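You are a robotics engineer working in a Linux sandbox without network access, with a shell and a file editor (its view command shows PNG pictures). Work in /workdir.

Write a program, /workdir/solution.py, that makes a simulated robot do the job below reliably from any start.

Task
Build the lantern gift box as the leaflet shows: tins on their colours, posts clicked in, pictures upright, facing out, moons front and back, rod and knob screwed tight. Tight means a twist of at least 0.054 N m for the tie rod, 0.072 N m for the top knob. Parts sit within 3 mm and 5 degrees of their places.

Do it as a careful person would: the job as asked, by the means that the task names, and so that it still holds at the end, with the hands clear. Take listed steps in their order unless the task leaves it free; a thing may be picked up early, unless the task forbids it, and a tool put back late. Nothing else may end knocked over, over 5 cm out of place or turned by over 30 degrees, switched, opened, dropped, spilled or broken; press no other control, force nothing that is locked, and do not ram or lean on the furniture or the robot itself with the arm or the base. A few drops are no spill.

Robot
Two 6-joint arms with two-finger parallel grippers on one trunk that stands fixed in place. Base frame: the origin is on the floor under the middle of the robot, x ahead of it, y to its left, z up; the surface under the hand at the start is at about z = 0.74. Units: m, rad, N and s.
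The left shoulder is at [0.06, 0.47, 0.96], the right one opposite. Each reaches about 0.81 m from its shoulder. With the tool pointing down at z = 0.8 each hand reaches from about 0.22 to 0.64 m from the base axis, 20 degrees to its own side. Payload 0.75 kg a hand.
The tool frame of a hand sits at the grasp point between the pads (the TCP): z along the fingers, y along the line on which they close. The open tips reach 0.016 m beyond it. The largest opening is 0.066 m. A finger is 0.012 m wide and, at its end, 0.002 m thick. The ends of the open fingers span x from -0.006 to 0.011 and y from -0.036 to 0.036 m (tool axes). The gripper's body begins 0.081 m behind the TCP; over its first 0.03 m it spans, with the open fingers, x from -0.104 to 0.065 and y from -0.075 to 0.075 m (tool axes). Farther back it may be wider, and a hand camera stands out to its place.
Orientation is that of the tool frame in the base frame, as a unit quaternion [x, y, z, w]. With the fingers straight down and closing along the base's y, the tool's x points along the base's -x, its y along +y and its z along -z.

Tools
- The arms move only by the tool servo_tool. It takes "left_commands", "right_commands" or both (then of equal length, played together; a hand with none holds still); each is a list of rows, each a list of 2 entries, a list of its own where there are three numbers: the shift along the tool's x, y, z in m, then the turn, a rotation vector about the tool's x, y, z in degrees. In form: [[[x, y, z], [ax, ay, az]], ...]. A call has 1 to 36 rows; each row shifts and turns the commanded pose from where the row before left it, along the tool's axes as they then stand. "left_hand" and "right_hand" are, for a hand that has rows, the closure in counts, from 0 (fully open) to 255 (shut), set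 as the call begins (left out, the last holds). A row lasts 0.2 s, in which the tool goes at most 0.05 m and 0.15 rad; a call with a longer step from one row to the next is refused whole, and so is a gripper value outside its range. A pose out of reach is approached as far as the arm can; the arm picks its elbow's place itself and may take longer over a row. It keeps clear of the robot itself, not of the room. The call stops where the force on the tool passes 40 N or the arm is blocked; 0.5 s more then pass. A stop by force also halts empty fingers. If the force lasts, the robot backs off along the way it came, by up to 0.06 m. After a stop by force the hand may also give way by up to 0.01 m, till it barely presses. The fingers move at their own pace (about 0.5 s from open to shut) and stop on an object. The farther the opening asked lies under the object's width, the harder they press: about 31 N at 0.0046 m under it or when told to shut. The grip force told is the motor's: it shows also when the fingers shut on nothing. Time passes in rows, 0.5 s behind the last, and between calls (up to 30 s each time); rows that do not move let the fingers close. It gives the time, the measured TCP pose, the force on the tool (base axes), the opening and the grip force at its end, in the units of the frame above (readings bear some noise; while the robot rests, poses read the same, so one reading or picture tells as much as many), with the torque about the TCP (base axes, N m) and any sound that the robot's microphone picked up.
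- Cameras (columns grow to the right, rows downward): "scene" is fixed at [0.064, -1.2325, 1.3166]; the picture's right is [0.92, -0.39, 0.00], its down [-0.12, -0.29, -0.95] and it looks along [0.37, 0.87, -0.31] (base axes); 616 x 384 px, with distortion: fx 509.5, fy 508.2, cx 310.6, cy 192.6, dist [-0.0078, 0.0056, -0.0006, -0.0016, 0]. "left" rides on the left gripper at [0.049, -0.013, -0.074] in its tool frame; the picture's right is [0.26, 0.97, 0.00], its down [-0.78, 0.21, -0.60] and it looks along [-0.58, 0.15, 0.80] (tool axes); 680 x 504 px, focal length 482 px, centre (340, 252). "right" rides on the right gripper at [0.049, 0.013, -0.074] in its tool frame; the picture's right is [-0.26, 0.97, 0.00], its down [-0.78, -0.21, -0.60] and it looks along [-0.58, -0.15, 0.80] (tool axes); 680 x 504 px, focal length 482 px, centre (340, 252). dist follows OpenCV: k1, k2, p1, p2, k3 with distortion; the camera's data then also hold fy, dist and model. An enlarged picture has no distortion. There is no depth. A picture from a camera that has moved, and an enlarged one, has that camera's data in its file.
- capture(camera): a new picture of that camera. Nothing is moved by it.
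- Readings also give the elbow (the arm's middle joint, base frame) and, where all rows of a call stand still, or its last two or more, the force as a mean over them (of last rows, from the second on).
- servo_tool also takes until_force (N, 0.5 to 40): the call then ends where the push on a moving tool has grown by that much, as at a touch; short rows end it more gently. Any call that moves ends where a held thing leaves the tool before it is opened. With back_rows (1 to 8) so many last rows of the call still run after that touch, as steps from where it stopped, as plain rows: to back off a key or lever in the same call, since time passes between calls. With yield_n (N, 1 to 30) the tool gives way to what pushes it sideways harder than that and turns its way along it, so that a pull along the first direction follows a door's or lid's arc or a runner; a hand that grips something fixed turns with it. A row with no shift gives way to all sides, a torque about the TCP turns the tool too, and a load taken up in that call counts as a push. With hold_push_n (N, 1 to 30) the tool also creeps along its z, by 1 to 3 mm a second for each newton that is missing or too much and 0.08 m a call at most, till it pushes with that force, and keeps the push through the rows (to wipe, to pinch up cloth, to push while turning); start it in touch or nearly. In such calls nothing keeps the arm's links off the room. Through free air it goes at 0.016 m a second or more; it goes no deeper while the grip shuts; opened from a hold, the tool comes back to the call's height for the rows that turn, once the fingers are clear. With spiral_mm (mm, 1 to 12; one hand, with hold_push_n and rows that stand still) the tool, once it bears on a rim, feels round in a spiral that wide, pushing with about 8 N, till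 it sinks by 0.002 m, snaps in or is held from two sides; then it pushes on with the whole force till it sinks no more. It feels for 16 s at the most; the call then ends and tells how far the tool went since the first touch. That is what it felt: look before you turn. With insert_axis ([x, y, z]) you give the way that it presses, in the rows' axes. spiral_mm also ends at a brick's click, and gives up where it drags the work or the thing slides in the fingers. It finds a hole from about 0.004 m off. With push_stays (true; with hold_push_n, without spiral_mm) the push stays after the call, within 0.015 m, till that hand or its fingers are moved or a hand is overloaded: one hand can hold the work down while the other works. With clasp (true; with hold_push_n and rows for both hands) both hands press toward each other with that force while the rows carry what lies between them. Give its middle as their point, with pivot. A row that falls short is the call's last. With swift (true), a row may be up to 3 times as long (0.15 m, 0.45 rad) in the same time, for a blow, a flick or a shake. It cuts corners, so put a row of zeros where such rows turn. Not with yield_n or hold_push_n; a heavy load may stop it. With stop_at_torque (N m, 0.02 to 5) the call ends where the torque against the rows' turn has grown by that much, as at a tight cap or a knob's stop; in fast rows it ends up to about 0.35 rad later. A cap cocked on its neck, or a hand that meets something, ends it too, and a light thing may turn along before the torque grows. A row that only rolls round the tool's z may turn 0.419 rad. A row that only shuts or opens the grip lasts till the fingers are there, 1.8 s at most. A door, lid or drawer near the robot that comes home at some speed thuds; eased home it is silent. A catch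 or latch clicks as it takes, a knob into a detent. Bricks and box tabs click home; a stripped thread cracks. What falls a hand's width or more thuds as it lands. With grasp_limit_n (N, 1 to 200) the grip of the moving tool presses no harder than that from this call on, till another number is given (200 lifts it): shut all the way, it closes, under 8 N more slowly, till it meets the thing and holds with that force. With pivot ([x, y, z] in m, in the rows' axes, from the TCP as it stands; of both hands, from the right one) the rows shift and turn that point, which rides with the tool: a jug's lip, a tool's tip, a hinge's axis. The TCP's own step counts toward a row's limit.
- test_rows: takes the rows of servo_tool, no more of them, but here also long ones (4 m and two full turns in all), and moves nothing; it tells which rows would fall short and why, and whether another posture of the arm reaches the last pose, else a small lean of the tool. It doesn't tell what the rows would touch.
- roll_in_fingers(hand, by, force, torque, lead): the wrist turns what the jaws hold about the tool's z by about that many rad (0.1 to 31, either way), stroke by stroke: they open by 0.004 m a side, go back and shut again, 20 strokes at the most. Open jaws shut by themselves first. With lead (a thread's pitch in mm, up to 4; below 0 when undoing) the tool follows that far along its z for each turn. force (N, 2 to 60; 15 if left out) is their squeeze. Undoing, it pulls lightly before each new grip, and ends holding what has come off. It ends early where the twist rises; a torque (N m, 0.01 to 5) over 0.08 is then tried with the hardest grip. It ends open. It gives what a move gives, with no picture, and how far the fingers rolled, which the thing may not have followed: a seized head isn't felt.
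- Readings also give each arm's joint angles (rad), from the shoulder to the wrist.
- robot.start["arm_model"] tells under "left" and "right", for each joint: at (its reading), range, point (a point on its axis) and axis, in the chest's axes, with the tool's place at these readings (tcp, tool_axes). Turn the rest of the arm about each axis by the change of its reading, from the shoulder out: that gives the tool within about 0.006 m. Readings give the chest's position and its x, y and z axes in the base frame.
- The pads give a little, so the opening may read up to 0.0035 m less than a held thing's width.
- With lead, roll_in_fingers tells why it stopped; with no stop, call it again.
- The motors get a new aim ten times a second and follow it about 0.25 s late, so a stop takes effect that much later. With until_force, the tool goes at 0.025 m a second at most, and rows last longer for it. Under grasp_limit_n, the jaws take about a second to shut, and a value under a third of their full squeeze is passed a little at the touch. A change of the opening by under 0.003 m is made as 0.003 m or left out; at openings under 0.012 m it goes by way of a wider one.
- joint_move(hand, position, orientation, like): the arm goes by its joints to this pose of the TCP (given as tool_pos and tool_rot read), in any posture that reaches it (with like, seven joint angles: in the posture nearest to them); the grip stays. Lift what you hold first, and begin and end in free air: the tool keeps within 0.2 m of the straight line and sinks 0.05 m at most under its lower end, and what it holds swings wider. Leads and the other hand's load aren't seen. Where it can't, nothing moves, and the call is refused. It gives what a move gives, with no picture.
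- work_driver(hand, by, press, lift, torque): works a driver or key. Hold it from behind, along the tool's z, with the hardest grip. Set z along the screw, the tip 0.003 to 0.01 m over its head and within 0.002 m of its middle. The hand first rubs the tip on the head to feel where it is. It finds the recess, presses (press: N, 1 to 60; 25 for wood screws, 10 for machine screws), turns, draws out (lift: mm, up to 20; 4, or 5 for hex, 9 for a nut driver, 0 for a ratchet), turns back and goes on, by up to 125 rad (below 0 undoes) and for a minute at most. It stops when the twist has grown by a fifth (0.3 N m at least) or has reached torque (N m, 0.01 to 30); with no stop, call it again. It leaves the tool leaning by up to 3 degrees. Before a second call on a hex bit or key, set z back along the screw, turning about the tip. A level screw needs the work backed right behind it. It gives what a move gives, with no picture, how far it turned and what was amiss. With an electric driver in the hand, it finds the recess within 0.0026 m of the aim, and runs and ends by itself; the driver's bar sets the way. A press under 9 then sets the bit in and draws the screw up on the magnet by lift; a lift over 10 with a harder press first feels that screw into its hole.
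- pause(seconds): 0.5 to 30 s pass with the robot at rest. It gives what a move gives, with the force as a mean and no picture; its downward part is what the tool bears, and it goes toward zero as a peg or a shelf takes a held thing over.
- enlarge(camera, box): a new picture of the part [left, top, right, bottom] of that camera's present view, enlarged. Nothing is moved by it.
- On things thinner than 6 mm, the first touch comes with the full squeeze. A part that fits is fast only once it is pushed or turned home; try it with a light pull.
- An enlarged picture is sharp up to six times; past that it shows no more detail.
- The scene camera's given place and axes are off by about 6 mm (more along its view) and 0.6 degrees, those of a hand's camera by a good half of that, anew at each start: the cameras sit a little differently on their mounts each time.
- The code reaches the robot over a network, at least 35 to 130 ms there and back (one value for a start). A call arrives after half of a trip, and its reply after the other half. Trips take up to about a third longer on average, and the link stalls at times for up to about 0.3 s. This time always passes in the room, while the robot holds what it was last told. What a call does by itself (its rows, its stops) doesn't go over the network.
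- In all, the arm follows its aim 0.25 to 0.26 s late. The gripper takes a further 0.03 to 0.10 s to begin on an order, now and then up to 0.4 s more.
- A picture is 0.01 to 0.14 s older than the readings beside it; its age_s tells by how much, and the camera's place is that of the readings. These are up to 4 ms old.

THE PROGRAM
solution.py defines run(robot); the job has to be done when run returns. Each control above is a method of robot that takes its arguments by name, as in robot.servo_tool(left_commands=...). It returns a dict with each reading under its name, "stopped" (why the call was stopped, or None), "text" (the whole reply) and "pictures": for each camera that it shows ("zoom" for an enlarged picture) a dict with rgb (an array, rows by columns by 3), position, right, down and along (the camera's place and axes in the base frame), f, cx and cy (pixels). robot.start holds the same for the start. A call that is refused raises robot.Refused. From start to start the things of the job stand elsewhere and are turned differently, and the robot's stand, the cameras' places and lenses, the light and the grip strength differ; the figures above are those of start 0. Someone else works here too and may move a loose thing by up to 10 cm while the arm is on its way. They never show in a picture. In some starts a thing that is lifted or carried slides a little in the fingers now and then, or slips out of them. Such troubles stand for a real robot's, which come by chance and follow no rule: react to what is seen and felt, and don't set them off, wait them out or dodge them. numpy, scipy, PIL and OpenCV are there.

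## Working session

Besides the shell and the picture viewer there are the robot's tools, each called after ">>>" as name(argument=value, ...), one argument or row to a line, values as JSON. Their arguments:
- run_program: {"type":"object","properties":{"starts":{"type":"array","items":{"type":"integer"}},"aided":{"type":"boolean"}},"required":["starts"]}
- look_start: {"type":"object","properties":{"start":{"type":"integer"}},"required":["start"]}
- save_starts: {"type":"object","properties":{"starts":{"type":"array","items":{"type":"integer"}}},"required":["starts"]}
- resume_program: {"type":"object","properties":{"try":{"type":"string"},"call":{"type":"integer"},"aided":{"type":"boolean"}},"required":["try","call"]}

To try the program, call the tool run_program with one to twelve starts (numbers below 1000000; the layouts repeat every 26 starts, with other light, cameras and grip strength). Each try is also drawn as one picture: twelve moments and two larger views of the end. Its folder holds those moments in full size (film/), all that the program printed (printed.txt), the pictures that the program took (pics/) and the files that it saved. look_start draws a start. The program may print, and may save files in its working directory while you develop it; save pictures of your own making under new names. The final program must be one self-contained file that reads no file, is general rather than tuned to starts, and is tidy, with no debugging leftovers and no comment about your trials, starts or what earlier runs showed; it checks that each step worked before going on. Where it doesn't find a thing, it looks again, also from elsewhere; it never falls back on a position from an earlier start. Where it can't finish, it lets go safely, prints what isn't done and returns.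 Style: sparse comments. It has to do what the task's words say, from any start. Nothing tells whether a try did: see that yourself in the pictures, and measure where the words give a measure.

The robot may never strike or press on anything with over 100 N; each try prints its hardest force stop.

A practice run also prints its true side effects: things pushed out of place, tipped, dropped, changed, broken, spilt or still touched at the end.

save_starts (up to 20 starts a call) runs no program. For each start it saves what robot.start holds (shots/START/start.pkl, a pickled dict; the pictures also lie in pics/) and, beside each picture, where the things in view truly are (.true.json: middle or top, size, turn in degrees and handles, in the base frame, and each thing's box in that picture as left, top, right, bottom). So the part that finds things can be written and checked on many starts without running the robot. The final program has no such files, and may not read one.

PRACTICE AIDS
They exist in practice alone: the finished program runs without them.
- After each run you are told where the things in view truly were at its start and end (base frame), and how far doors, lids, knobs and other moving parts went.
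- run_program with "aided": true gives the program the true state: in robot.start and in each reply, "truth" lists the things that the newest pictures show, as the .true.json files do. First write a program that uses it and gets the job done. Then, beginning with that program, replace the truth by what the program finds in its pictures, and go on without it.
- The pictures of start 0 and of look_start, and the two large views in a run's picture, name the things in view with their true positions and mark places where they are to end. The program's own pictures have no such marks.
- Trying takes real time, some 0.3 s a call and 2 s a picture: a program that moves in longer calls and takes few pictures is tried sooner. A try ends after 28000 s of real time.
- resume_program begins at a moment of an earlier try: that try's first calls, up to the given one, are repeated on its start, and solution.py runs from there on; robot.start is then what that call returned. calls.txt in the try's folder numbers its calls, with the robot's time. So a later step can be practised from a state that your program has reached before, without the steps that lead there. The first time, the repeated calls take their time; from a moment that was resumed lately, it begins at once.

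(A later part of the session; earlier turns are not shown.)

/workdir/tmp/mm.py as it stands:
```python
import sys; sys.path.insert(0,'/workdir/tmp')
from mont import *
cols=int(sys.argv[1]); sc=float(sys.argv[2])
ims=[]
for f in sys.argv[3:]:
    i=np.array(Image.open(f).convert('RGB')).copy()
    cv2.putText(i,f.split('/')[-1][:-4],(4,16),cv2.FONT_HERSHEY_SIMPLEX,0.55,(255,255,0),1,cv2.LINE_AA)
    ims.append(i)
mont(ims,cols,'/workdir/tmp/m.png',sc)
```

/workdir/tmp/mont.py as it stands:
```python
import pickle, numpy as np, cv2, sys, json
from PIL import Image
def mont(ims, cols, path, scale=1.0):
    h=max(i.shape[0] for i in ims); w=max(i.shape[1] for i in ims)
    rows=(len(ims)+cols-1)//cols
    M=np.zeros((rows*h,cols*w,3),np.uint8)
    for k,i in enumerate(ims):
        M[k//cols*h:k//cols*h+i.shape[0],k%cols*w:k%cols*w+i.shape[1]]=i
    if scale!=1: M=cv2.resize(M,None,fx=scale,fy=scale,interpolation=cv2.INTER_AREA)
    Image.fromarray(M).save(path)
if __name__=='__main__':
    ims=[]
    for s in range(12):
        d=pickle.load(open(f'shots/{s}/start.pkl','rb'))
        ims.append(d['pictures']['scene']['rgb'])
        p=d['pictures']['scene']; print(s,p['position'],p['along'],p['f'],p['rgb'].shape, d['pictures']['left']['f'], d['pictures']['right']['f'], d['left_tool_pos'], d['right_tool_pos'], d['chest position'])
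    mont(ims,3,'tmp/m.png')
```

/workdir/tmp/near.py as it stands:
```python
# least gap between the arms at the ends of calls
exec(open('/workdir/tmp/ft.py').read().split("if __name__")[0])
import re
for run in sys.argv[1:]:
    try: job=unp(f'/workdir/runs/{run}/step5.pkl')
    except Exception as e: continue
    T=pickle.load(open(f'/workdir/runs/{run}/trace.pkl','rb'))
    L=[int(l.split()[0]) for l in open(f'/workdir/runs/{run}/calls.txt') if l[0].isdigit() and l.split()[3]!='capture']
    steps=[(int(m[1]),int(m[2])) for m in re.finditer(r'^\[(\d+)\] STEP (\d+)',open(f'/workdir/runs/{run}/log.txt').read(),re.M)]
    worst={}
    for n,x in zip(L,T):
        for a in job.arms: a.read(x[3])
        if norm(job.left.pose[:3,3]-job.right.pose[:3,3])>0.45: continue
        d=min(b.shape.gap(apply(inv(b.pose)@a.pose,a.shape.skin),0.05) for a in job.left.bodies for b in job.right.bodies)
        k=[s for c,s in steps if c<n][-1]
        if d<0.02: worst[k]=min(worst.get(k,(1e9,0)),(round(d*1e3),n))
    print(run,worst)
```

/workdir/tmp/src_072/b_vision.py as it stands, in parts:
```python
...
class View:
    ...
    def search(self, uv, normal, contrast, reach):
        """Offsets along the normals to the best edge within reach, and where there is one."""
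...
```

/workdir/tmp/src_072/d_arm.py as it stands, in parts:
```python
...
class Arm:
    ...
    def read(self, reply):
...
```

>>> run_program(
  starts=[151,152,153,154,155,156,157,158,159,160,161,162],
  aided=false,
)

```text
start 151: the program ran to its end; ended at 1968 s after 1011 calls; force stops 0; side effects: none; picture: runs/072_start151/film.png
truly, at the start (base frame, m): lantern base middle [0.534, -0.019, 0.76], turned 15.0 degrees; tea tin middle [0.443, 0.227, 0.799], turned -93.0 degrees; tea tin middle [0.45, 0.363, 0.799], turned -93.0 degrees; tea tin middle [0.439, 0.159, 0.799], turned -93.0 degrees; tea tin middle [0.446, 0.295, 0.799], turned -93.0 degrees; moon panel middle [0.603, 0.32, 0.815], turned -93.0 degrees; blossom panel middle [0.595, 0.185, 0.815], turned -93.0 degrees; moon panel middle [0.666, 0.317, 0.815], turned -93.0 degrees; blossom panel middle [0.658, 0.181, 0.815], turned -93.0 degrees; large roof middle [0.64, -0.245, 0.775], turned -90.0 degrees; small roof middle [0.428, -0.222, 0.766], turned -124.0 degrees; corner post middle [0.522, 0.309, 0.825], turned -93.0 degrees; corner post middle [0.519, 0.257, 0.825], turned -93.0 degrees; corner post middle [0.516, 0.205, 0.825], turned -93.0 degrees; corner post middle [0.514, 0.153, 0.825], turned -93.0 degrees; tie rod middle [0.525, 0.361, 0.852], turned -93.0 degrees
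truly, at the end (base frame, m): lantern base middle [0.285, 0.005, 0.76], turned -1.0 degrees; moon panel middle [0.283, -0.061, 0.836], turned -1.0 degrees; moon panel middle [0.287, 0.071, 0.836], turned 179.0 degrees; blossom panel middle [0.219, 0.006, 0.836], turned -91.0 degrees; large roof middle [0.284, 0.005, 0.92], turned -1.0 degrees; small roof middle [0.284, 0.005, 0.958], turned -91.0 degrees; corner post middle [0.217, -0.06, 0.83], turned 89.0 degrees; corner post middle [0.349, -0.063, 0.83], turned 88.0 degrees; corner post middle [0.22, 0.072, 0.83], turned -91.0 degrees; corner post middle [0.352, 0.069, 0.83], turned -91.0 degrees; top knob middle [0.285, 0.004, 0.994], turned 55.0 degrees; lantern parts stand middle [0.549, 0.26, 0.753], turned -91.0 degrees

start 152: the program ran to its end; ended at 1946 s after 1001 calls; force stops 0; side effects: none; picture: runs/072_start152/film.png
truly, at the start (base frame, m): lantern base middle [0.572, -0.053, 0.76], turned -93.0 degrees; tea tin middle [0.472, 0.164, 0.799], turned -90.0 degrees; tea tin middle [0.473, 0.3, 0.799], turned -90.0 degrees; tea tin middle [0.471, 0.096, 0.799], turned -90.0 degrees; tea tin middle [0.472, 0.232, 0.799], turned -90.0 degrees; moon panel middle [0.628, 0.265, 0.815], turned -90.0 degrees; blossom panel middle [0.627, 0.129, 0.815], turned -90.0 degrees; moon panel middle [0.69, 0.265, 0.815], turned -90.0 degrees; blossom panel middle [0.69, 0.129, 0.815], turned -90.0 degrees; large roof middle [0.622, -0.364, 0.775], turned -12.0 degrees; small roof middle [0.431, -0.3, 0.766], turned -97.0 degrees; corner post middle [0.548, 0.25, 0.825], turned -90.0 degrees; corner post middle [0.547, 0.198, 0.825], turned -90.0 degrees; corner post middle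 [0.547, 0.146, 0.825], turned -90.0 degrees; corner post middle [0.546, 0.094, 0.825], turned -90.0 degrees; tie rod middle [0.548, 0.302, 0.852], turned -90.0 degrees
truly, at the end (base frame, m): lantern base middle [0.275, 0.006, 0.76], turned -91.0 degrees; blossom panel middle [0.275, -0.059, 0.836], turned -1.0 degrees; moon panel middle [0.209, 0.008, 0.836], turned -91.0 degrees; blossom panel middle [0.276, 0.073, 0.836], turned 179.0 degrees; large roof middle [0.274, 0.006, 0.92], turned 89.0 degrees; small roof middle [0.275, 0.006, 0.958], turned -1.0 degrees; corner post middle [0.209, -0.059, 0.83], turned 90.0 degrees; corner post middle [0.341, -0.06, 0.83], turned -91.0 degrees; corner post middle [0.21, 0.073, 0.83], turned -90.0 degrees; corner post middle [0.342, 0.072, 0.83], turned 179.0 degrees; top knob middle [0.275, 0.006, 0.994], turned 98.0 degrees; orange t-shirt middle [0.471, 0.668, 0.776], its own corners (two of the hem, then the upper outer ends) [[0.475, 0.589, 0.745], [0.467, 0.661, 0.745], [0.569, 0.717, 0.745], [0.394, 0.613, 0.745]], the middle of its top edge [0.493, 0.752, 0.749], 20% lying open; roof board middle [0.575, -0.295, 0.747], turned -90.0 degrees

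start 153: the program ran to its end; ended at 1739 s after 841 calls; force stops 0; side effects: none; picture: runs/072_start153/film.png
truly, at the start (base frame, m): lantern base middle [0.627, -0.129, 0.76], turned 173.0 degrees; tea tin middle [0.455, 0.126, 0.799], turned -90.0 degrees; tea tin middle [0.455, 0.262, 0.799], turned -90.0 degrees; tea tin middle [0.455, 0.058, 0.799], turned -90.0 degrees; tea tin middle [0.455, 0.194, 0.799], turned -90.0 degrees; moon panel middle [0.61, 0.228, 0.815], turned -90.0 degrees; blossom panel middle [0.61, 0.092, 0.815], turned -90.0 degrees; moon panel middle [0.673, 0.228, 0.815], turned -90.0 degrees; blossom panel middle [0.673, 0.092, 0.815], turned -90.0 degrees; large roof middle [0.64, -0.345, 0.775], turned -90.0 degrees; small roof middle [0.47, -0.303, 0.766], turned -90.0 degrees; corner post middle [0.53, 0.212, 0.825], turned -90.0 degrees; corner post middle [0.53, 0.16, 0.825], turned -90.0 degrees; corner post middle [0.53, 0.108, 0.825], turned -90.0 degrees; corner post middle [0.53, 0.056, 0.825], turned -90.0 degrees; tie rod middle [0.53, 0.264, 0.852], turned -90.0 degrees
truly, at the end (base frame, m): lantern base middle [0.284, 0.003, 0.76], turned 178.0 degrees; moon panel middle [0.281, -0.062, 0.836], turned -2.0 degrees; moon panel middle [0.286, 0.07, 0.836], turned 178.0 degrees; blossom panel middle [0.218, 0.006, 0.836], turned -92.0 degrees; large roof middle [0.283, 0.003, 0.92], turned -2.0 degrees; small roof middle [0.283, 0.003, 0.958], turned -1.0 degrees; corner post middle [0.215, -0.06, 0.83], turned 88.0 degrees; corner post middle [0.347, -0.065, 0.83], turned -92.0 degrees; corner post middle [0.22, 0.072, 0.83], turned -92.0 degrees; corner post middle [0.352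, 0.067, 0.83], turned 178.0 degrees; top knob middle [0.284, 0.003, 0.994], turned 146.0 degrees; orange t-shirt middle [0.471, 0.618, 0.776], its own corners (two of the hem, then the upper outer ends) [[0.475, 0.539, 0.745], [0.467, 0.611, 0.745], [0.569, 0.667, 0.745], [0.394, 0.563, 0.745]], the middle of its top edge [0.493, 0.702, 0.749], 20% lying open; garment tub middle [0.48, 0.615, 0.782], turned 0.0 degrees; roof board middle [0.575, -0.345, 0.747], turned -90.0 degrees

start 154: the program ran to its end; ended at 1788 s after 950 calls; force stops 0; side effects: none; picture: runs/072_start154/film.png
truly, at the start (base frame, m): lantern base middle [0.518, -0.015, 0.76], turned -179.0 degrees; tea tin middle [0.457, 0.209, 0.799], turned -84.0 degrees; tea tin middle [0.443, 0.345, 0.799], turned -84.0 degrees; tea tin middle [0.464, 0.142, 0.799], turned -84.0 degrees; tea tin middle [0.45, 0.277, 0.799], turned -84.0 degrees; moon panel middle [0.601, 0.327, 0.815], turned -84.0 degrees; blossom panel middle [0.615, 0.191, 0.815], turned -84.0 degrees; moon panel middle [0.663, 0.333, 0.815], turned -84.0 degrees; blossom panel middle [0.677, 0.198, 0.815], turned -84.0 degrees; large roof middle [0.627, -0.274, 0.775], turned -95.0 degrees; small roof middle [0.438, -0.197, 0.766], turned -141.0 degrees; corner post middle [0.523, 0.303, 0.825], turned -84.0 degrees; corner post middle [0.528, 0.251, 0.825], turned -84.0 degrees; corner post middle [0.534, 0.199, 0.825], turned -84.0 degrees; corner post middle [0.539, 0.147, 0.825], turned -84.0 degrees; tie rod middle [0.518, 0.354, 0.852], turned -84.0 degrees
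truly, at the end (base frame, m): lantern base middle [0.278, 0.002, 0.76], turned -179.0 degrees; moon panel middle [0.28, -0.063, 0.836], turned 1.0 degrees; moon panel middle [0.278, 0.069, 0.836], turned -179.0 degrees; large roof middle [0.278, 0.002, 0.92], turned 0.0 degrees; small roof middle [0.278, 0.002, 0.958], turned -90.0 degrees; corner post middle [0.213, -0.064, 0.83], turned 91.0 degrees; corner post middle [0.345, -0.063, 0.83], turned -89.0 degrees; corner post middle [0.211, 0.068, 0.83], turned -89.0 degrees; corner post middle [0.343, 0.069, 0.83], turned -90.0 degrees; top knob middle [0.278, 0.002, 0.994], turned -33.0 degrees; lantern parts stand middle [0.545, 0.252, 0.753], turned -78.0 degrees

start 155: the program ran to its end; ended at 1887 s after 983 calls; force stops 0; side effects: none; picture: runs/072_start155/film.png
truly, at the start (base frame, m): lantern base middle [0.621, -0.116, 0.76], turned -13.0 degrees; tea tin middle [0.456, 0.126, 0.799], turned -89.0 degrees; tea tin middle [0.454, 0.262, 0.799], turned -89.0 degrees; tea tin middle [0.456, 0.058, 0.799], turned -89.0 degrees; tea tin middle [0.455, 0.194, 0.799], turned -89.0 degrees; moon panel middle [0.61, 0.23, 0.815], turned -89.0 degrees; blossom panel middle [0.611, 0.094, 0.815], turned -89.0 degrees; moon panel middle [0.672, 0.231, 0.815], turned -89.0 degrees; blossom panel middle [0.674, 0.095, 0.815], turned -89.0 degrees; large roof middle [0.64, -0.345, 0.775], turned -90.0 degrees; small roof middle [0.43, -0.325, 0.766], turned 100.0 degrees; corner post middle [0.53, 0.213, 0.825], turned -89.0 degrees; corner post middle [0.53, 0.161, 0.825], turned -89.0 degrees; corner post middle [0.531, 0.109, 0.825], turned -89.0 degrees; corner post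 middle [0.531, 0.057, 0.825], turned -89.0 degrees; tie rod middle [0.529, 0.265, 0.852], turned -89.0 degrees
truly, at the end (base frame, m): lantern base middle [0.283, 0.008, 0.76], turned -1.0 degrees; moon panel middle [0.282, -0.058, 0.836], turned -1.0 degrees; moon panel middle [0.285, 0.075, 0.836], turned 179.0 degrees; large roof middle [0.283, 0.009, 0.92], turned -1.0 degrees; small roof middle [0.283, 0.009, 0.958], turned 179.0 degrees; corner post middle [0.216, -0.056, 0.83], turned 88.0 degrees; corner post middle [0.348, -0.059, 0.83], turned -91.0 degrees; corner post middle [0.351, 0.073, 0.83], turned 178.0 degrees; top knob middle [0.283, 0.008, 0.994], turned 126.0 degrees; orange t-shirt middle [0.471, 0.618, 0.776], its own corners (two of the hem, then the upper outer ends) [[0.475, 0.539, 0.745], [0.467, 0.611, 0.745], [0.569, 0.667, 0.745], [0.394, 0.563, 0.745]], the middle of its top edge [0.493, 0.702, 0.749], 20% lying open; garment tub middle [0.48, 0.615, 0.782], turned 0.0 degrees; roof board middle [0.575, -0.345, 0.747], turned -90.0 degrees

start 156: the program ran to its end; ended at 1734 s after 873 calls; force stops 0; side effects: none; picture: runs/072_start156/film.png
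truly, at the start (base frame, m): lantern base middle [0.548, -0.011, 0.76], turned -102.0 degrees; tea tin middle [0.447, 0.213, 0.799], turned -90.0 degrees; tea tin middle [0.447, 0.349, 0.799], turned -90.0 degrees; tea tin middle [0.447, 0.145, 0.799], turned -90.0 degrees; tea tin middle [0.447, 0.281, 0.799], turned -90.0 degrees; moon panel middle [0.602, 0.316, 0.815], turned -90.0 degrees; blossom panel middle [0.602, 0.18, 0.815], turned -90.0 degrees; moon panel middle [0.665, 0.316, 0.815], turned -90.0 degrees; blossom panel middle [0.665, 0.18, 0.815], turned -90.0 degrees; large roof middle [0.635, -0.305, 0.775], turned -91.0 degrees; small roof middle [0.428, -0.205, 0.766], turned 127.0 degrees; corner post middle [0.522, 0.3, 0.825], turned -90.0 degrees; corner post middle [0.522, 0.248, 0.825], turned -90.0 degrees; corner post middle [0.522, 0.196, 0.825], turned -90.0 degrees; corner post middle [0.522, 0.144, 0.825], turned -90.0 degrees; tie rod middle [0.522, 0.352, 0.852], turned -90.0 degrees
truly, at the end (base frame, m): lantern base middle [0.28, 0.001, 0.76], turned -90.0 degrees; blossom panel middle [0.28, -0.065, 0.836], turned 0.0 degrees; blossom panel middle [0.281, 0.067, 0.836], turned 180.0 degrees; large roof middle [0.279, 0.0, 0.92], turned 0.0 degrees; small roof middle [0.279, 0.0, 0.958], turned 180.0 degrees; corner post middle [0.214, -0.065, 0.83], turned 90.0 degrees; corner post middle [0.346, -0.065, 0.83], turned 90.0 degrees; corner post middle [0.346, 0.067, 0.83], turned -90.0 degrees; top knob middle [0.28, 0.001, 0.994], turned 45.0 degrees; lantern parts stand middle [0.55, 0.248, 0.753], turned -90.0 degrees

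start 157: the program ran to its end; ended at 1671 s after 852 calls; force stops 0; side effects: none; picture: runs/072_start157/film.png
truly, at the start (base frame, m): lantern base middle [0.52, -0.028, 0.76], turned -99.0 degrees; tea tin middle [0.462, 0.219, 0.799], turned -88.0 degrees; tea tin middle [0.457, 0.355, 0.799], turned -88.0 degrees; tea tin middle [0.465, 0.151, 0.799], turned -88.0 degrees; tea tin middle [0.46, 0.287, 0.799], turned -88.0 degrees; moon panel middle [0.613, 0.327, 0.815], turned -88.0 degrees; blossom panel middle [0.619, 0.192, 0.815], turned -88.0 degrees; moon panel middle [0.676, 0.33, 0.815], turned -88.0 degrees; blossom panel middle [0.681, 0.194, 0.815], turned -88.0 degrees; large roof middle [0.624, -0.258, 0.775], turned -91.0 degrees; small roof middle [0.454, -0.204, 0.766], turned -7.0 degrees; corner post middle [0.534, 0.308, 0.825], turned -88.0 degrees; corner post middle [0.536, 0.256, 0.825], turned -88.0 degrees; corner post middle [0.538, 0.204, 0.825], turned -88.0 degrees; corner post middle [0.54, 0.152, 0.825], turned -88.0 degrees; tie rod middle [0.532, 0.36, 0.852], turned -88.0 degrees
truly, at the end (base frame, m): lantern base middle [0.281, 0.002, 0.76], turned -92.0 degrees; blossom panel middle [0.28, -0.063, 0.836], turned -2.0 degrees; blossom panel middle [0.284, 0.069, 0.836], turned 178.0 degrees; large roof middle [0.282, 0.002, 0.92], turned -2.0 degrees; small roof middle [0.281, 0.002, 0.958], turned 88.0 degrees; corner post middle [0.213, -0.061, 0.83], turned 89.0 degrees; corner post middle [0.345, -0.066, 0.83], turned 88.0 degrees; corner post middle [0.349, 0.066, 0.83], turned -93.0 degrees; top knob middle [0.281, 0.002, 0.994], turned 52.0 degrees; lantern parts stand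 middle [0.562, 0.258, 0.753], turned -88.0 degrees; roof board middle [0.559, -0.257, 0.747], turned -91.0 degrees

start 158: the program ran to its end; ended at 1955 s after 1018 calls; force stops 0; side effects: none; picture: runs/072_start158/film.png
truly, at the start (base frame, m): lantern base middle [0.49, -0.017, 0.76], turned 10.0 degrees; tea tin middle [0.464, 0.228, 0.799], turned -85.0 degrees; tea tin middle [0.452, 0.364, 0.799], turned -85.0 degrees; tea tin middle [0.471, 0.161, 0.799], turned -85.0 degrees; tea tin middle [0.458, 0.296, 0.799], turned -85.0 degrees; moon panel middle [0.609, 0.345, 0.815], turned -85.0 degrees; blossom panel middle [0.622, 0.209, 0.815], turned -85.0 degrees; moon panel middle [0.672, 0.351, 0.815], turned -85.0 degrees; blossom panel middle [0.684, 0.215, 0.815], turned -85.0 degrees; large roof middle [0.64, -0.245, 0.775], turned -90.0 degrees; small roof middle [0.448, -0.253, 0.766], turned 6.0 degrees; corner post middle [0.531, 0.321, 0.825], turned -85.0 degrees; corner post middle [0.536, 0.269, 0.825], turned -85.0 degrees; corner post middle [0.541, 0.218, 0.825], turned -85.0 degrees; corner post middle [0.546, 0.166, 0.825], turned -85.0 degrees; tie rod middle [0.526, 0.373, 0.852], turned -85.0 degrees
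truly, at the end (base frame, m): lantern base middle [0.275, 0.004, 0.76], turned 0.0 degrees; moon panel middle [0.275, -0.062, 0.836], turned 0.0 degrees; moon panel middle [0.276, 0.07, 0.836], turned 180.0 degrees; large roof middle [0.275, 0.003, 0.92], turned 0.0 degrees; small roof middle [0.275, 0.003, 0.958], turned 89.0 degrees; corner post middle [0.208, -0.062, 0.83], turned 90.0 degrees; corner post middle [0.34, -0.063, 0.83], turned -90.0 degrees; corner post middle [0.209, 0.07, 0.83], turned -91.0 degrees; corner post middle [0.341, 0.069, 0.83], turned -90.0 degrees; top knob middle [0.275, 0.004, 0.994], turned 80.0 degrees; lantern parts stand middle [0.562, 0.272, 0.753], turned -84.0 degrees

start 159: the program ran to its end; ended at 1911 s after 959 calls; force stops 0; side effects: none; picture: runs/072_start159/film.png
truly, at the start (base frame, m): lantern base middle [0.481, -0.016, 0.76], turned 88.0 degrees; tea tin middle [0.452, 0.211, 0.799], turned -90.0 degrees; tea tin middle [0.453, 0.347, 0.799], turned -90.0 degrees; tea tin middle [0.452, 0.143, 0.799], turned -90.0 degrees; tea tin middle [0.452, 0.279, 0.799], turned -90.0 degrees; moon panel middle [0.608, 0.312, 0.815], turned -90.0 degrees; blossom panel middle [0.607, 0.176, 0.815], turned -90.0 degrees; moon panel middle [0.67, 0.312, 0.815], turned -90.0 degrees; blossom panel middle [0.67, 0.176, 0.815], turned -90.0 degrees; large roof middle [0.63, -0.24, 0.775], turned -89.0 degrees; small roof middle [0.459, -0.202, 0.766], turned -89.0 degrees; corner post middle [0.527, 0.297, 0.825], turned -90.0 degrees; corner post middle [0.527, 0.245, 0.825], turned -90.0 degrees; corner post middle [0.527, 0.193, 0.825], turned -90.0 degrees; corner post middle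 [0.527, 0.141, 0.825], turned -90.0 degrees; tie rod middle [0.528, 0.349, 0.852], turned -90.0 degrees
truly, at the end (base frame, m): lantern base middle [0.289, 0.001, 0.76], turned 89.0 degrees; blossom panel middle [0.288, -0.065, 0.836], turned -1.0 degrees; blossom panel middle [0.291, 0.067, 0.836], turned 179.0 degrees; large roof middle [0.29, 0.001, 0.92], turned -1.0 degrees; small roof middle [0.29, 0.002, 0.958], turned 0.0 degrees; corner post middle [0.222, -0.064, 0.83], turned 89.0 degrees; corner post middle [0.354, -0.066, 0.83], turned 89.0 degrees; corner post middle [0.356, 0.066, 0.83], turned -91.0 degrees; top knob middle [0.289, 0.001, 0.994], turned 38.0 degrees; lantern parts stand middle [0.557, 0.243, 0.753], turned -89.0 degrees

start 160: the program ran to its end; ended at 1747 s after 858 calls; force stops 0; side effects: none; picture: runs/072_start160/film.png
truly, at the start (base frame, m): lantern base middle [0.49, -0.005, 0.76], turned -169.0 degrees; tea tin middle [0.445, 0.22, 0.799], turned -87.0 degrees; tea tin middle [0.438, 0.355, 0.799], turned -87.0 degrees; tea tin middle [0.449, 0.152, 0.799], turned -87.0 degrees; tea tin middle [0.442, 0.287, 0.799], turned -87.0 degrees; moon panel middle [0.594, 0.33, 0.815], turned -87.0 degrees; blossom panel middle [0.602, 0.195, 0.815], turned -87.0 degrees; moon panel middle [0.657, 0.334, 0.815], turned -87.0 degrees; blossom panel middle [0.665, 0.198, 0.815], turned -87.0 degrees; large roof middle [0.632, -0.247, 0.775], turned -91.0 degrees; small roof middle [0.444, -0.188, 0.766], turned -79.0 degrees; corner post middle [0.515, 0.31, 0.825], turned -87.0 degrees; corner post middle [0.518, 0.258, 0.825], turned -87.0 degrees; corner post middle [0.521, 0.206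, 0.825], turned -87.0 degrees; corner post middle [0.524, 0.154, 0.825], turned -87.0 degrees; tie rod middle [0.512, 0.362, 0.852], turned -87.0 degrees
truly, at the end (base frame, m): lantern base middle [0.284, -0.002, 0.76], turned 177.0 degrees; moon panel middle [0.287, 0.064, 0.836], turned 177.0 degrees; blossom panel middle [0.219, 0.002, 0.836], turned -93.0 degrees; large roof middle [0.284, -0.002, 0.92], turned -3.0 degrees; small roof middle [0.283, -0.002, 0.958], turned -3.0 degrees; corner post middle [0.215, -0.065, 0.83], turned 87.0 degrees; corner post middle [0.221, 0.067, 0.83], turned -92.0 degrees; corner post middle [0.353, 0.061, 0.83], turned -92.0 degrees; top knob middle [0.284, -0.002, 0.994], turned 124.0 degrees; lantern parts stand middle [0.541, 0.254, 0.753], turned -81.0 degrees

start 161: the program ran to its end; ended at 1618 s after 820 calls; force stops 0; side effects: none; picture: runs/072_start161/film.png
truly, at the start (base frame, m): lantern base middle [0.53, 0.003, 0.76], turned -87.0 degrees; tea tin middle [0.443, 0.215, 0.799], turned -89.0 degrees; tea tin middle [0.441, 0.351, 0.799], turned -89.0 degrees; tea tin middle [0.444, 0.147, 0.799], turned -89.0 degrees; tea tin middle [0.442, 0.283, 0.799], turned -89.0 degrees; moon panel middle [0.597, 0.319, 0.815], turned -89.0 degrees; blossom panel middle [0.599, 0.183, 0.815], turned -89.0 degrees; moon panel middle [0.659, 0.32, 0.815], turned -89.0 degrees; blossom panel middle [0.661, 0.184, 0.815], turned -89.0 degrees; large roof middle [0.629, -0.247, 0.775], turned -89.0 degrees; small roof middle [0.446, -0.189, 0.766], turned 146.0 degrees; corner post middle [0.517, 0.302, 0.825], turned -89.0 degrees; corner post middle [0.518, 0.25, 0.825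], turned -89.0 degrees; corner post middle [0.518, 0.198, 0.825], turned -89.0 degrees; corner post middle [0.519, 0.146, 0.825], turned -89.0 degrees; tie rod middle [0.516, 0.354, 0.852], turned -89.0 degrees
truly, at the end (base frame, m): lantern base middle [0.275, 0.002, 0.76], turned -89.0 degrees; blossom panel middle [0.276, -0.064, 0.836], turned 1.0 degrees; moon panel middle [0.209, 0.002, 0.836], turned -89.0 degrees; blossom panel middle [0.275, 0.068, 0.836], turned -179.0 degrees; large roof middle [0.276, 0.002, 0.92], turned 1.0 degrees; small roof middle [0.276, 0.002, 0.958], turned -179.0 degrees; corner post middle [0.21, -0.065, 0.83], turned 91.0 degrees; corner post middle [0.342, -0.063, 0.83], turned 90.0 degrees; corner post middle [0.208, 0.067, 0.83], turned -88.0 degrees; corner post middle [0.34, 0.069, 0.83], turned -89.0 degrees; top knob middle [0.275, 0.002, 0.994], turned 90.0 degrees; lantern parts stand middle [0.539, 0.244, 0.753], turned -80.0 degrees

start 162: the program ran to its end; ended at 1732 s after 908 calls; force stops 0; side effects: none; picture: runs/072_start162/film.png
truly, at the start (base frame, m): lantern base middle [0.529, -0.109, 0.76], turned -172.0 degrees; tea tin middle [0.462, 0.115, 0.799], turned -87.0 degrees; tea tin middle [0.456, 0.251, 0.799], turned -87.0 degrees; tea tin middle [0.465, 0.048, 0.799], turned -87.0 degrees; tea tin middle [0.459, 0.183, 0.799], turned -87.0 degrees; moon panel middle [0.612, 0.224, 0.815], turned -87.0 degrees; blossom panel middle [0.618, 0.089, 0.815], turned -87.0 degrees; moon panel middle [0.675, 0.227, 0.815], turned -87.0 degrees; blossom panel middle [0.681, 0.091, 0.815], turned -87.0 degrees; large roof middle [0.64, -0.345, 0.775], turned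 -90.0 degrees; small roof middle [0.438, -0.314, 0.766], turned 117.0 degrees; corner post middle [0.533, 0.205, 0.825], turned -87.0 degrees; corner post middle [0.535, 0.153, 0.825], turned -87.0 degrees; corner post middle [0.538, 0.101, 0.825], turned -87.0 degrees; corner post middle [0.54, 0.049, 0.825], turned -87.0 degrees; tie rod middle [0.531, 0.257, 0.852], turned -87.0 degrees
truly, at the end (base frame, m): lantern base middle [0.281, 0.001, 0.76], turned 180.0 degrees; moon panel middle [0.281, -0.065, 0.836], turned 0.0 degrees; moon panel middle [0.281, 0.068, 0.836], turned -180.0 degrees; blossom panel middle [0.215, 0.001, 0.836], turned -90.0 degrees; large roof middle [0.281, 0.001, 0.92], turned 0.0 degrees; small roof middle [0.281, 0.001, 0.958], turned 180.0 degrees; corner post middle [0.215, -0.065, 0.83], turned 90.0 degrees; corner post middle [0.347, -0.065, 0.83], turned -90.0 degrees; corner post middle [0.215, 0.067, 0.83], turned 180.0 degrees; corner post middle [0.347, 0.067, 0.83], turned 179.0 degrees; top knob middle [0.281, 0.001, 0.994], turned -166.0 degrees; orange t-shirt middle [0.471, 0.618, 0.776], its own corners (two of the hem, then the upper outer ends) [[0.475, 0.539, 0.745], [0.467, 0.611, 0.745], [0.569, 0.667, 0.745], [0.394, 0.563, 0.745]], the middle of its top edge [0.493, 0.702, 0.749], 20% lying open; garment tub middle [0.48, 0.615, 0.782], turned 0.0 degrees; roof board middle [0.575, -0.345, 0.747], turned -90.0 degrees
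```

```bash
cd /workdir; for s in $(seq 151 162); do echo "== $s $(cat runs/072_start$s/printed.txt | tail -2 | cut -c1-150)"; grep -hE "RETRY|STOP" runs/072_start$s/log.txt | cut -c1-200 | head -20; done; python tmp/near.py $(for s in $(seq 151 162); do echo 072_start$s; done) 2>&1 | tail -14
```

```text
== 151 
[551] RETRY the panel has slid in the fingers ['place_panel:2593', 'slot_panel:2434', 'mind:2162']
== 152 
[738]     right servo_tool STOP stopped in row 8 (right hand): the held thing left the tool; the commanded pose is now the measured one 
[738] RETRY the large roof slipped from the fingers ['place_roof:2606', 'hold:2100', 'take:2091', 'lift:1028', 'follow:991', 'send:967', 'call:958']
== 153 
== 154 
[570] RETRY a panel sticks in its grooves ['place_panel:2593', 'slot_panel:2444']
[745] RETRY the large roof sticks on the rod ['place_roof:2624']
== 155 
== 156 
[569] RETRY the panel has slid in the fingers ['place_panel:2593', 'slot_panel:2434', 'mind:2162']
== 157 
[777]     right servo_tool STOP stopped in row 24 (right hand): the torque grew by the amount asked; the commanded pose is now the measured one 
== 158 
[120]     left servo_tool STOP stopped in row 1 (left hand): the held thing left the tool; the commanded pose is now the measured one 
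[120] RETRY the tin slipped from the fingers ['place_tin:2272', 'lead_in:2240', 'travel:1292', 'follow:991', 'send:967', 'call:958']
[334] RETRY the post doesn't go in ['place_post:2290', 'lead_in:2262']
[712] RETRY the panel has slid in the fingers ['place_panel:2593', 'slot_panel:2434', 'mind:2162']
[793] RETRY the small roof isn't where it was ['place_roof:2606', 'hold:2100', 'take:2088', 'grasp:2069', 'confirm:1668']
== 159 
[125]     left servo_tool STOP stopped in row 6 (left hand): the held thing left the tool; the commanded pose is now the measured one 
[125] RETRY the tin slipped from the fingers ['place_tin:2271', 'hold:2100', 'take:2091', 'lift:1028', 'follow:991', 'send:967', 'call:958']
== 160 
[716] RETRY the knob isn't where it was ['place_knob:2671', 'stand_knob:2655', 'take:2088', 'grasp:2069', 'confirm:1668']
== 161 
[24] RETRY the base isn't where it was ['survey_base:1599', 'calibrate:1563']
== 162 
[475] RETRY a panel sticks in its grooves ['place_panel:2593', 'slot_panel:2444']
[748]     right servo_tool STOP stopped in row 7 (right hand): the held thing left the tool; the commanded pose is now the measured one 
[748] RETRY the knob slipped from the fingers ['place_knob:2671', 'stand_knob:2655', 'take:2091', 'lift:1028', 'follow:991', 'send:967', 'call:958']
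072_start151 {}
072_start152 {}
072_start153 {}
072_start154 {}
072_start155 {}
072_start156 {9: (16, 246)}
072_start157 {}
072_start158 {}
072_start159 {}
072_start160 {}
072_start161 {}
072_start162 {}
```

```bash
cd /workdir; python tmp/mm.py 4 0.7 $(for s in $(seq 151 162); do ls runs/072_start$s/film/11*; done)
```

```text
(no output)
```

View /workdir/tmp/m.png

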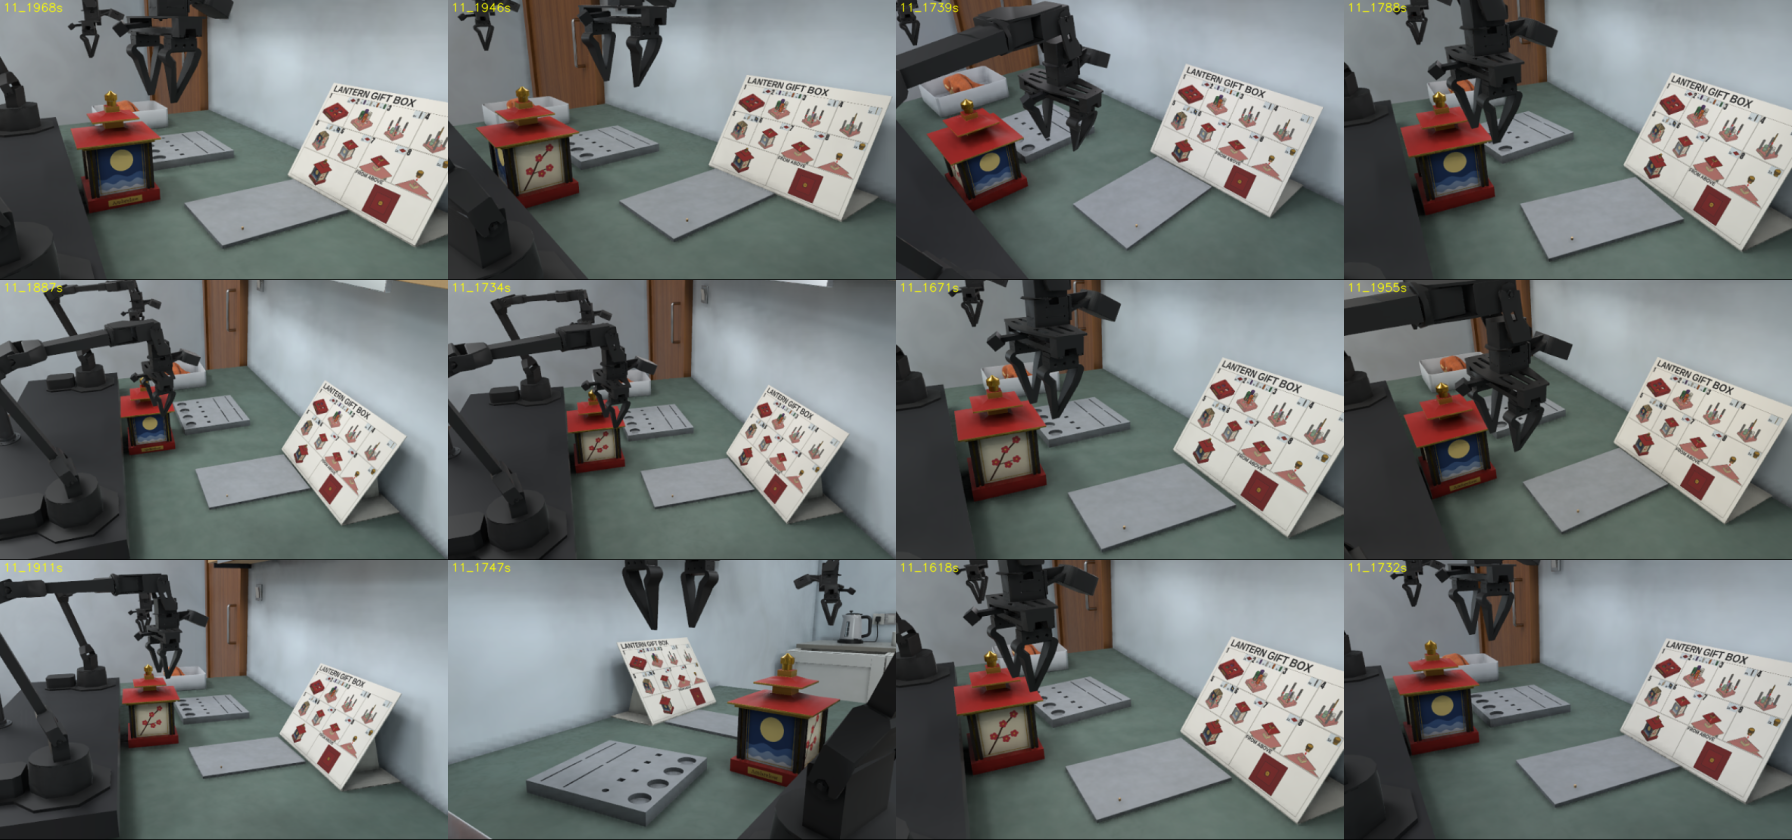

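```bash
cd /workdir; for s in $(seq 151 162); do python - <<EOF
import re
L=open('runs/072_start$s/log.txt').read().split('\n')
out=[];cur=None
for l in L:
    if 'STEP' in l:
        cur=[]; out.append((l.split('STEP')[1].strip(),cur))
    m=re.search(r'turned ([\d.]+) (\S+) (\S+) \[(.*)\]',l)
    if m: cur.append((float(m[1]),m[4].strip()))
for n,c in out:
    if c: print($s,n[:14],'turned',c[-1][0],' '.join(t for _,t in c if t))
EOF
done; sed -n 150,373p src/d_arm.py
```

```text
151 12 the tie rod turned 38.53 -0.04 0.04 0.01 -0.01 0.03 0.04 0.1 0.1
151 19 the top kno turned 42.97 0.01 0.01 0.03 0.01 0.08 0.04 0.08 0.15 0.13
152 12 the tie rod turned 42.91 -0.03 -0.02 -0.04 -0.02 -0.01 0.04 0.13 0.07 0.06 0. 0. 0.05 0.11 0.01 -0.01 0. 0.12 0.15
152 19 the top kno turned 42.08 0.02 0.01 0.02 0. 0.14 -0.02 0.12
153 12 the tie rod turned 38.99 0. 0.03 -0.03 0. 0.02 0.09 0. 0.07 0.1
153 19 the top kno turned 42.09 0. -0.03 0.01 0.07 0.03 0.14 0.14
154 12 the tie rod turned 38.53 0.01 0.02 0.02 0.03 0.01 0.05 0.11 0.11
154 19 the top kno turned 42.97 -0.01 0.05 0.07 0.03 0.03 -0.01 0.14 0.04 0.12
155 12 the tie rod turned 38.53 0.02 0. 0. 0.03 0.03 0.11 0.06 0.09
155 19 the top kno turned 42.98 -0.01 0. 0.02 0.03 -0.04 0.01 0.06 0.12 0.12
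156 12 the tie rod turned 38.54 0.04 0.05 0.03 0.05 0.03 0.03 0.1 0.1
156 19 the top kno turned 42.07 -0.01 0.02 0.02 0.02 0.04 0.19 0.11
157 12 the tie rod turned 38.54 -0.01 -0.02 -0.01 0. -0.01 0.06 0.08 0.12
157 19 the top kno turned 41.65 -0.03 -0.02 0. -0.01 0.12 0.13
158 12 the tie rod turned 38.49 0.01 -0.01 0.02 -0.01 0.07 0.02 0.11 0.1
158 19 the top kno turned 43.39 0.03 0.01 0. 0.01 0.06 0.03 0.04 0.08 0.19 0.1
159 12 the tie rod turned 38.52 -0.01 0.01 0.02 -0.03 0.02 -0.01 0.09 0.08
159 19 the top kno turned 43.41 -0.01 0.03 0. 0.02 0.06 -0.01 -0.01 0.16 0.04 0.13
160 12 the tie rod turned 38.98 0.01 0.03 0.04 0.04 -0.03 0.05 0.1 0.01 0.08
160 19 the top kno turned 42.07 0.02 0.04 0.05 0.02 0. 0.12 0.12
161 12 the tie rod turned 38.1 0.06 0.02 -0.01 0.01 -0.01 0.11 0.19
161 19 the top kno turned 43.87 -0.01 0.01 -0.01 -0.02 0.12 0.01 -0.01 -0.04 0.19 0.05 0.11
162 12 the tie rod turned 38.98 0.03 0.04 0.03 0.05 -0.01 0.13 0.07 0.06 0.1
162 19 the top kno turned 41.2 0.01 0.05 0.11 -0.02 0.11
    def call(self, tool, **arguments):
        SPENT[0] -= time.time()  #dbg
        try:
            self.reply = getattr(self.robot, tool)(**arguments)
        except self.robot.Refused as refusal:
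            raise Trouble(f"the robot refused a move ({refusal})") from None
        SPENT[0] += time.time()  #dbg
        self.read(self.reply)
        self.mate.read(self.reply)
        self.snapped |= "snap" in self.reply["text"]
        trace(self, tool, arguments, self.reply)  #dbg
        for arm in (self, self.mate):
            if arm.load is not None and (arm.opening < 0.4 * arm.load.width or f"({arm.side} hand): the held thing left" in self.reply["text"]):
                part, arm.load, self.aimed = arm.load, None, None
                part.attach(None)
                self.rebase()
                raise Missing(part, "slipped from the fingers")
        return self.reply

    def rebase(self):
        """After a stop the command lies at the measured pose, where the arm's weight bears on its friction."""
        self.command, self.sag = self.reading.copy(), -FRICTION * [0, 1, 1, 0, 0, 0]

    def send(self, rows, **options):
        for i in range(0, len(rows), 36):
            reply = self.call("servo_tool", **{self.side + "_commands": rows[i:i + 36]}, **options)
            if reply["stopped"] or ("out of reach" in reply["text"] and "short by 0.0 m and 0.0" not in reply["text"]):
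                self.rebase()
                return reply["stopped"] or "out of reach"
        return None

    def follow(self, path, still=1, pace=1.0, extra=0.0, boldness=1.0, touching=False, **options):
        """Goes along a joint path, the commands running ahead by what friction makes each joint trail.

        When touching, the path goes on from the last one's end, however far the arm was held back from that.
        """
        rows, command = [], self.command + extra
        last, slack = self.q, np.clip((self.command - self.reading - self.sag) / FRICTION, -1, 1)
        if touching and self.aimed is not None:
            last, slack = self.aimed
        T, travel = self.chain.pose(self.command), np.zeros(6)
        for q in path:
            step = np.where(np.abs(q - last) > 0.0009, q - last, 0)
            edge = np.where(step == 0, slack, np.sign(step) * np.maximum(boldness, np.sign(step) * slack))
            command = command + step + (edge - slack) * FRICTION
            last, slack, travel = last + step, edge, travel + np.abs(step)
            goal = self.chain.pose(command)
            rows += rows_between(T, goal, pace)
            T = goal
        stopped = self.send(rows + [STILL] * still, **options)
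        self.aimed = (last, slack) if touching and not stopped else None
        if self.aimed is not None:
            self.command = command
        elif not stopped:
            slack = np.where(travel > 0.03, slack, np.clip(slack + (last - self.q) / FRICTION, -1, 1))
            self.command = self.reading + np.clip(command - self.reading, -0.06, 0.06)
            self.sag = self.command - self.reading - slack * FRICTION
        return stopped

    def ease(self):
        """Stops pushing: the command comes back to where the arm stands."""
        command = self.reading + self.sag
        if not self.send(rows_between(self.chain.pose(self.command), self.chain.pose(command), 0.1) + [STILL]):
            self.command = command
        self.aimed = None

    def strain(self, force, at=None):
        return self.chain.strain(self.q, force, at)

    def line(self, T, step=0.02):
        """The joint path that takes the tool straight to a pose."""
        start = self.pose
        change = untwist(inv(start) @ T)
        n = int(max(norm(change[:3]) / step, norm(change[3:]) / (step * 5))) + 1
        path = [self.q]
        for k in range(n):
            path.append(self.solve(blend(start, T, (k + 1) / n), path[-1]))
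        return path[1:]

    def move(self, T, step=0.02, **options):
        return self.follow(self.line(T, step), **options)

    def lift(self, height, start=None, step=0.01, still=0):
        """Goes straight up from a pose, as far as the arm reaches."""
        start = self.pose if start is None else start
        heights = np.linspace(0, height, int(height / step) + 2)[1:]
        self.follow(self.sweep([shifted(start, EZ * h) for h in heights], self.q[5], 0.996), still=max(still, 1))

    def settle(self, T, at=None, within=(1.0, 1.0, 1.5), tries=6):
        """Corrects the pose till the point `at` of the goal is met within so many mm."""
        at = T[:3, 3] if at is None else at
        goal, extra = self.solve(T), 0.0
        for n in range(tries + 1):
            miss = apply(self.pose @ inv(T), at) - at
            if n == tries or (norm(miss / MM / within) < 1 and norm(rotvec(self.pose @ inv(T))) < 1.0 * DEG):
                note("      settle", n, miss / MM, rotvec(self.pose @ inv(T)) / DEG)  #dbg
                return miss
            before = self.q
            if self.follow([goal], still=2, extra=extra, boldness=0.8):
                raise Trouble(f"the {self.side} arm met something")
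            stuck = (np.abs(goal - self.q) > 0.002) & (np.abs(self.q - before) < 0.001)
            extra = stuck * np.sign(goal - self.q) * FRICTION * 0.3

    def drag(self, path):
        """Pulls something along a joint path, and then a little harder each time till it has caught up."""
        end, lead, stopped = self.chain.pose(path[-1]), np.zeros(3), self.follow(path, still=2, touching=True)
        for _ in range(8):
            lag = (end - self.pose)[:3, 3] * [1, 1, 0]
            note("dragged", stopped, self.force, (end - self.pose)[:3, 3] / MM, rotvec(end @ inv(self.pose)) / DEG)  #dbg
            if stopped or norm(lag) < 0.0035:
                return
            lead += unit(lag) * min(norm(lag), 0.005)
            stopped = self.follow([self.solve(shifted(end, lead))], still=2, touching=True)

    def touch(self, q):
        """Feels down for what lies under the fingertips at these joint angles."""
        for height in (0.035, 0.008):
            self.settle(shifted(self.chain.pose(q), EZ * height), within=(2, 2, 4), tries=3)
        sag = self.sag
        self.follow([], still=12, hold_push_n=PRESS)
        note("   touched", (self.pose - self.chain.pose(q))[:3, 3] / MM, self.force)  #dbg
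        self.command, self.sag = self.reading + sag + FRICTION * np.sign(self.strain(-EZ)) * [0, 1, 1, 0, 0, 0], sag

    def wipe(self, path):
        """Follows a path pressing lightly on what lies under it, and lifts off."""
        self.touch(path[0])
        sag = self.sag
        self.follow([q + self.q - path[0] for q in path[1:]], still=2, pace=0.15, touching=True, hold_push_n=PRESS)
        note("   wiped", (self.pose - self.chain.pose(path[-1]))[:3, 3] / MM, self.force)  #dbg
        self.lift(0.04)
        self.command, self.sag = self.command + sag - self.sag, sag

    def roll(self, turn, drop=0.0, pace=0.35, **options):
        """Rolls the hand about its fingers, clockwise as seen from the wrist."""
        n = int(abs(turn) / pace) + 1
        goal = self.solve(self.chain.pose(self.command) @ frame(EZ * drop, rot(EZ * turn)), self.command + self.chain.sense * turn)
        stopped = self.send([[[0.0, 0.0, drop / n], [0.0, 0.0, turn / n / DEG]]] * n, **options)
        if not stopped:
            self.command = goal
        self.aimed = None
        return stopped

    def grip(self, opening, force=200):
        counts = int(np.clip(255 * (1 - opening / 0.066), 0, 255))
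        self.send([STILL] * (3 if force == 200 else 6), grasp_limit_n=force, **{self.side + "_hand": counts})

    def capture(self, keep=False):
        """A view that rides on the hand or, to be kept, stays where it was taken."""
        CALLS[0] += 1  #dbg
        SPENT[1] -= time.time()  #dbg
        picture = self.robot.capture(camera=self.side)["pictures"][self.side]
        SPENT[1] += time.time()  #dbg
        hand, camera = self.ghost(self.q)[:2]
        return View(picture, camera, [hand]) if keep else View(picture, self.camera)


def rows_between(A, B, pace=1.0):
    change = untwist(inv(A) @ B)
    n = int(max(norm(change[:3]) / 0.045, norm(change[3:]) / 0.14) / pace) + 1
    poses = [blend(A, B, k / n) for k in range(n + 1)]
    steps = [untwist(inv(a) @ b) for a, b in zip(poses, poses[1:])]
    return [[step[:3].tolist(), (step[3:] / DEG).tolist()] for step in steps]


class Calibration:
    """Joint offsets, camera mounts and landmark poses from the places where the cameras saw the landmarks."""

    def __init__(self, arms):
        self.arms, self.sightings, self.marks = arms, [], {}
        self.mounts = {arm: (arm.camera.T.copy(), np.diag(spread((3.5, 3.5, 5), 0.35) ** 2)) for arm in arms}

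    def add(self, arm, body, covariance):
        mark = self.marks.setdefault(body, Body(body.name, T=body.pose.copy()))
        self.sightings.append((arm, arm.reading.copy(), mark, inv(body.pose) @ arm.camera.pose, covariance))

    def knows(self, arm):
        return any(sighting[0] is arm for sighting in self.sightings)

    def count(self, arm, body):
        return sum(sighting[0] is arm and sighting[2] is self.marks.get(body) for sighting in self.sightings)

    def forget(self, body):
        """What was seen of the body still counts, but says nothing of where it is from now on."""
        self.marks.pop(body, None)

    def solve(self):
        marks = list(dict.fromkeys(s[2] for s in self.sightings))
        size = 24 + 6 * len(marks)
        for _ in range(5):
            H, g, misses = np.zeros((size, size)), np.zeros(size), []

            def term(miss, covariance, blocks, robust=False):
                J, W = np.zeros((6, size)), np.linalg.inv(covariance)
                for i, block in blocks:
                    J[:, i:i + 6] = block
                W = W / (1 + robust * miss @ W @ miss / 20)
                H[:] += J.T @ W @ J
                g[:] -= J.T @ W @ miss
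            for k, arm in enumerate(self.arms):
                mount, covariance = self.mounts[arm]
                term(arm.offsets, np.diag(np.array([1.2, 1, 1, 2.5, 2.5, 3]) * DEG) ** 2, [(12 * k, np.eye(6))])
                term(untwist(inv(mount) @ arm.camera.T), covariance, [(12 * k + 6, np.eye(6))])
            for k, mark in enumerate(marks):
                flat = level(*mark.place[:2], TABLE + FEET * (mark.name == "base"), yaw_of(mark.T))
                term(untwist(inv(flat) @ mark.T), np.diag(spread((500, 500, 1), (0.1, 0.1, 90)) ** 2), [(24 + 6 * k, np.eye(6))])
            for arm, reading, mark, seen, covariance in self.sightings:
                q = reading + arm.offsets
                camera = arm.chain.pose(q) @ arm.camera.T
                J = np.kron(np.eye(2), camera[:3, :3].T) @ arm.chain.jacobian(q, camera[:3, 3])
                noise = covariance + J @ J.T * 0.0006 ** 2 + np.diag(spread(0.15, 0.02) ** 2)
                miss, i = untwist(inv(mark.T @ seen) @ camera), 12 * self.arms.index(arm)
                term(miss, noise, [(i, J), (i + 6, np.eye(6)), (24 + 6 * marks.index(mark), -adjoint(inv(seen)))], _ > 1)
                misses.append(miss @ np.linalg.solve(noise, miss))  #dbg
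            steps = np.linalg.solve(H, g).reshape(-1, 6)
            for k, arm in enumerate(self.arms):
                arm.offsets = arm.offsets + steps[2 * k]
                arm.camera.T = arm.camera.T @ twist(steps[2 * k + 1])
            for mark, step in zip(marks, steps[4:]):
                mark.T = mark.T @ twist(step)
        self.misses = np.array(misses)  #dbg
        for arm in self.arms:
            arm.update()
        for body, mark in self.marks.items():
            body.T = mark.T.copy()
```

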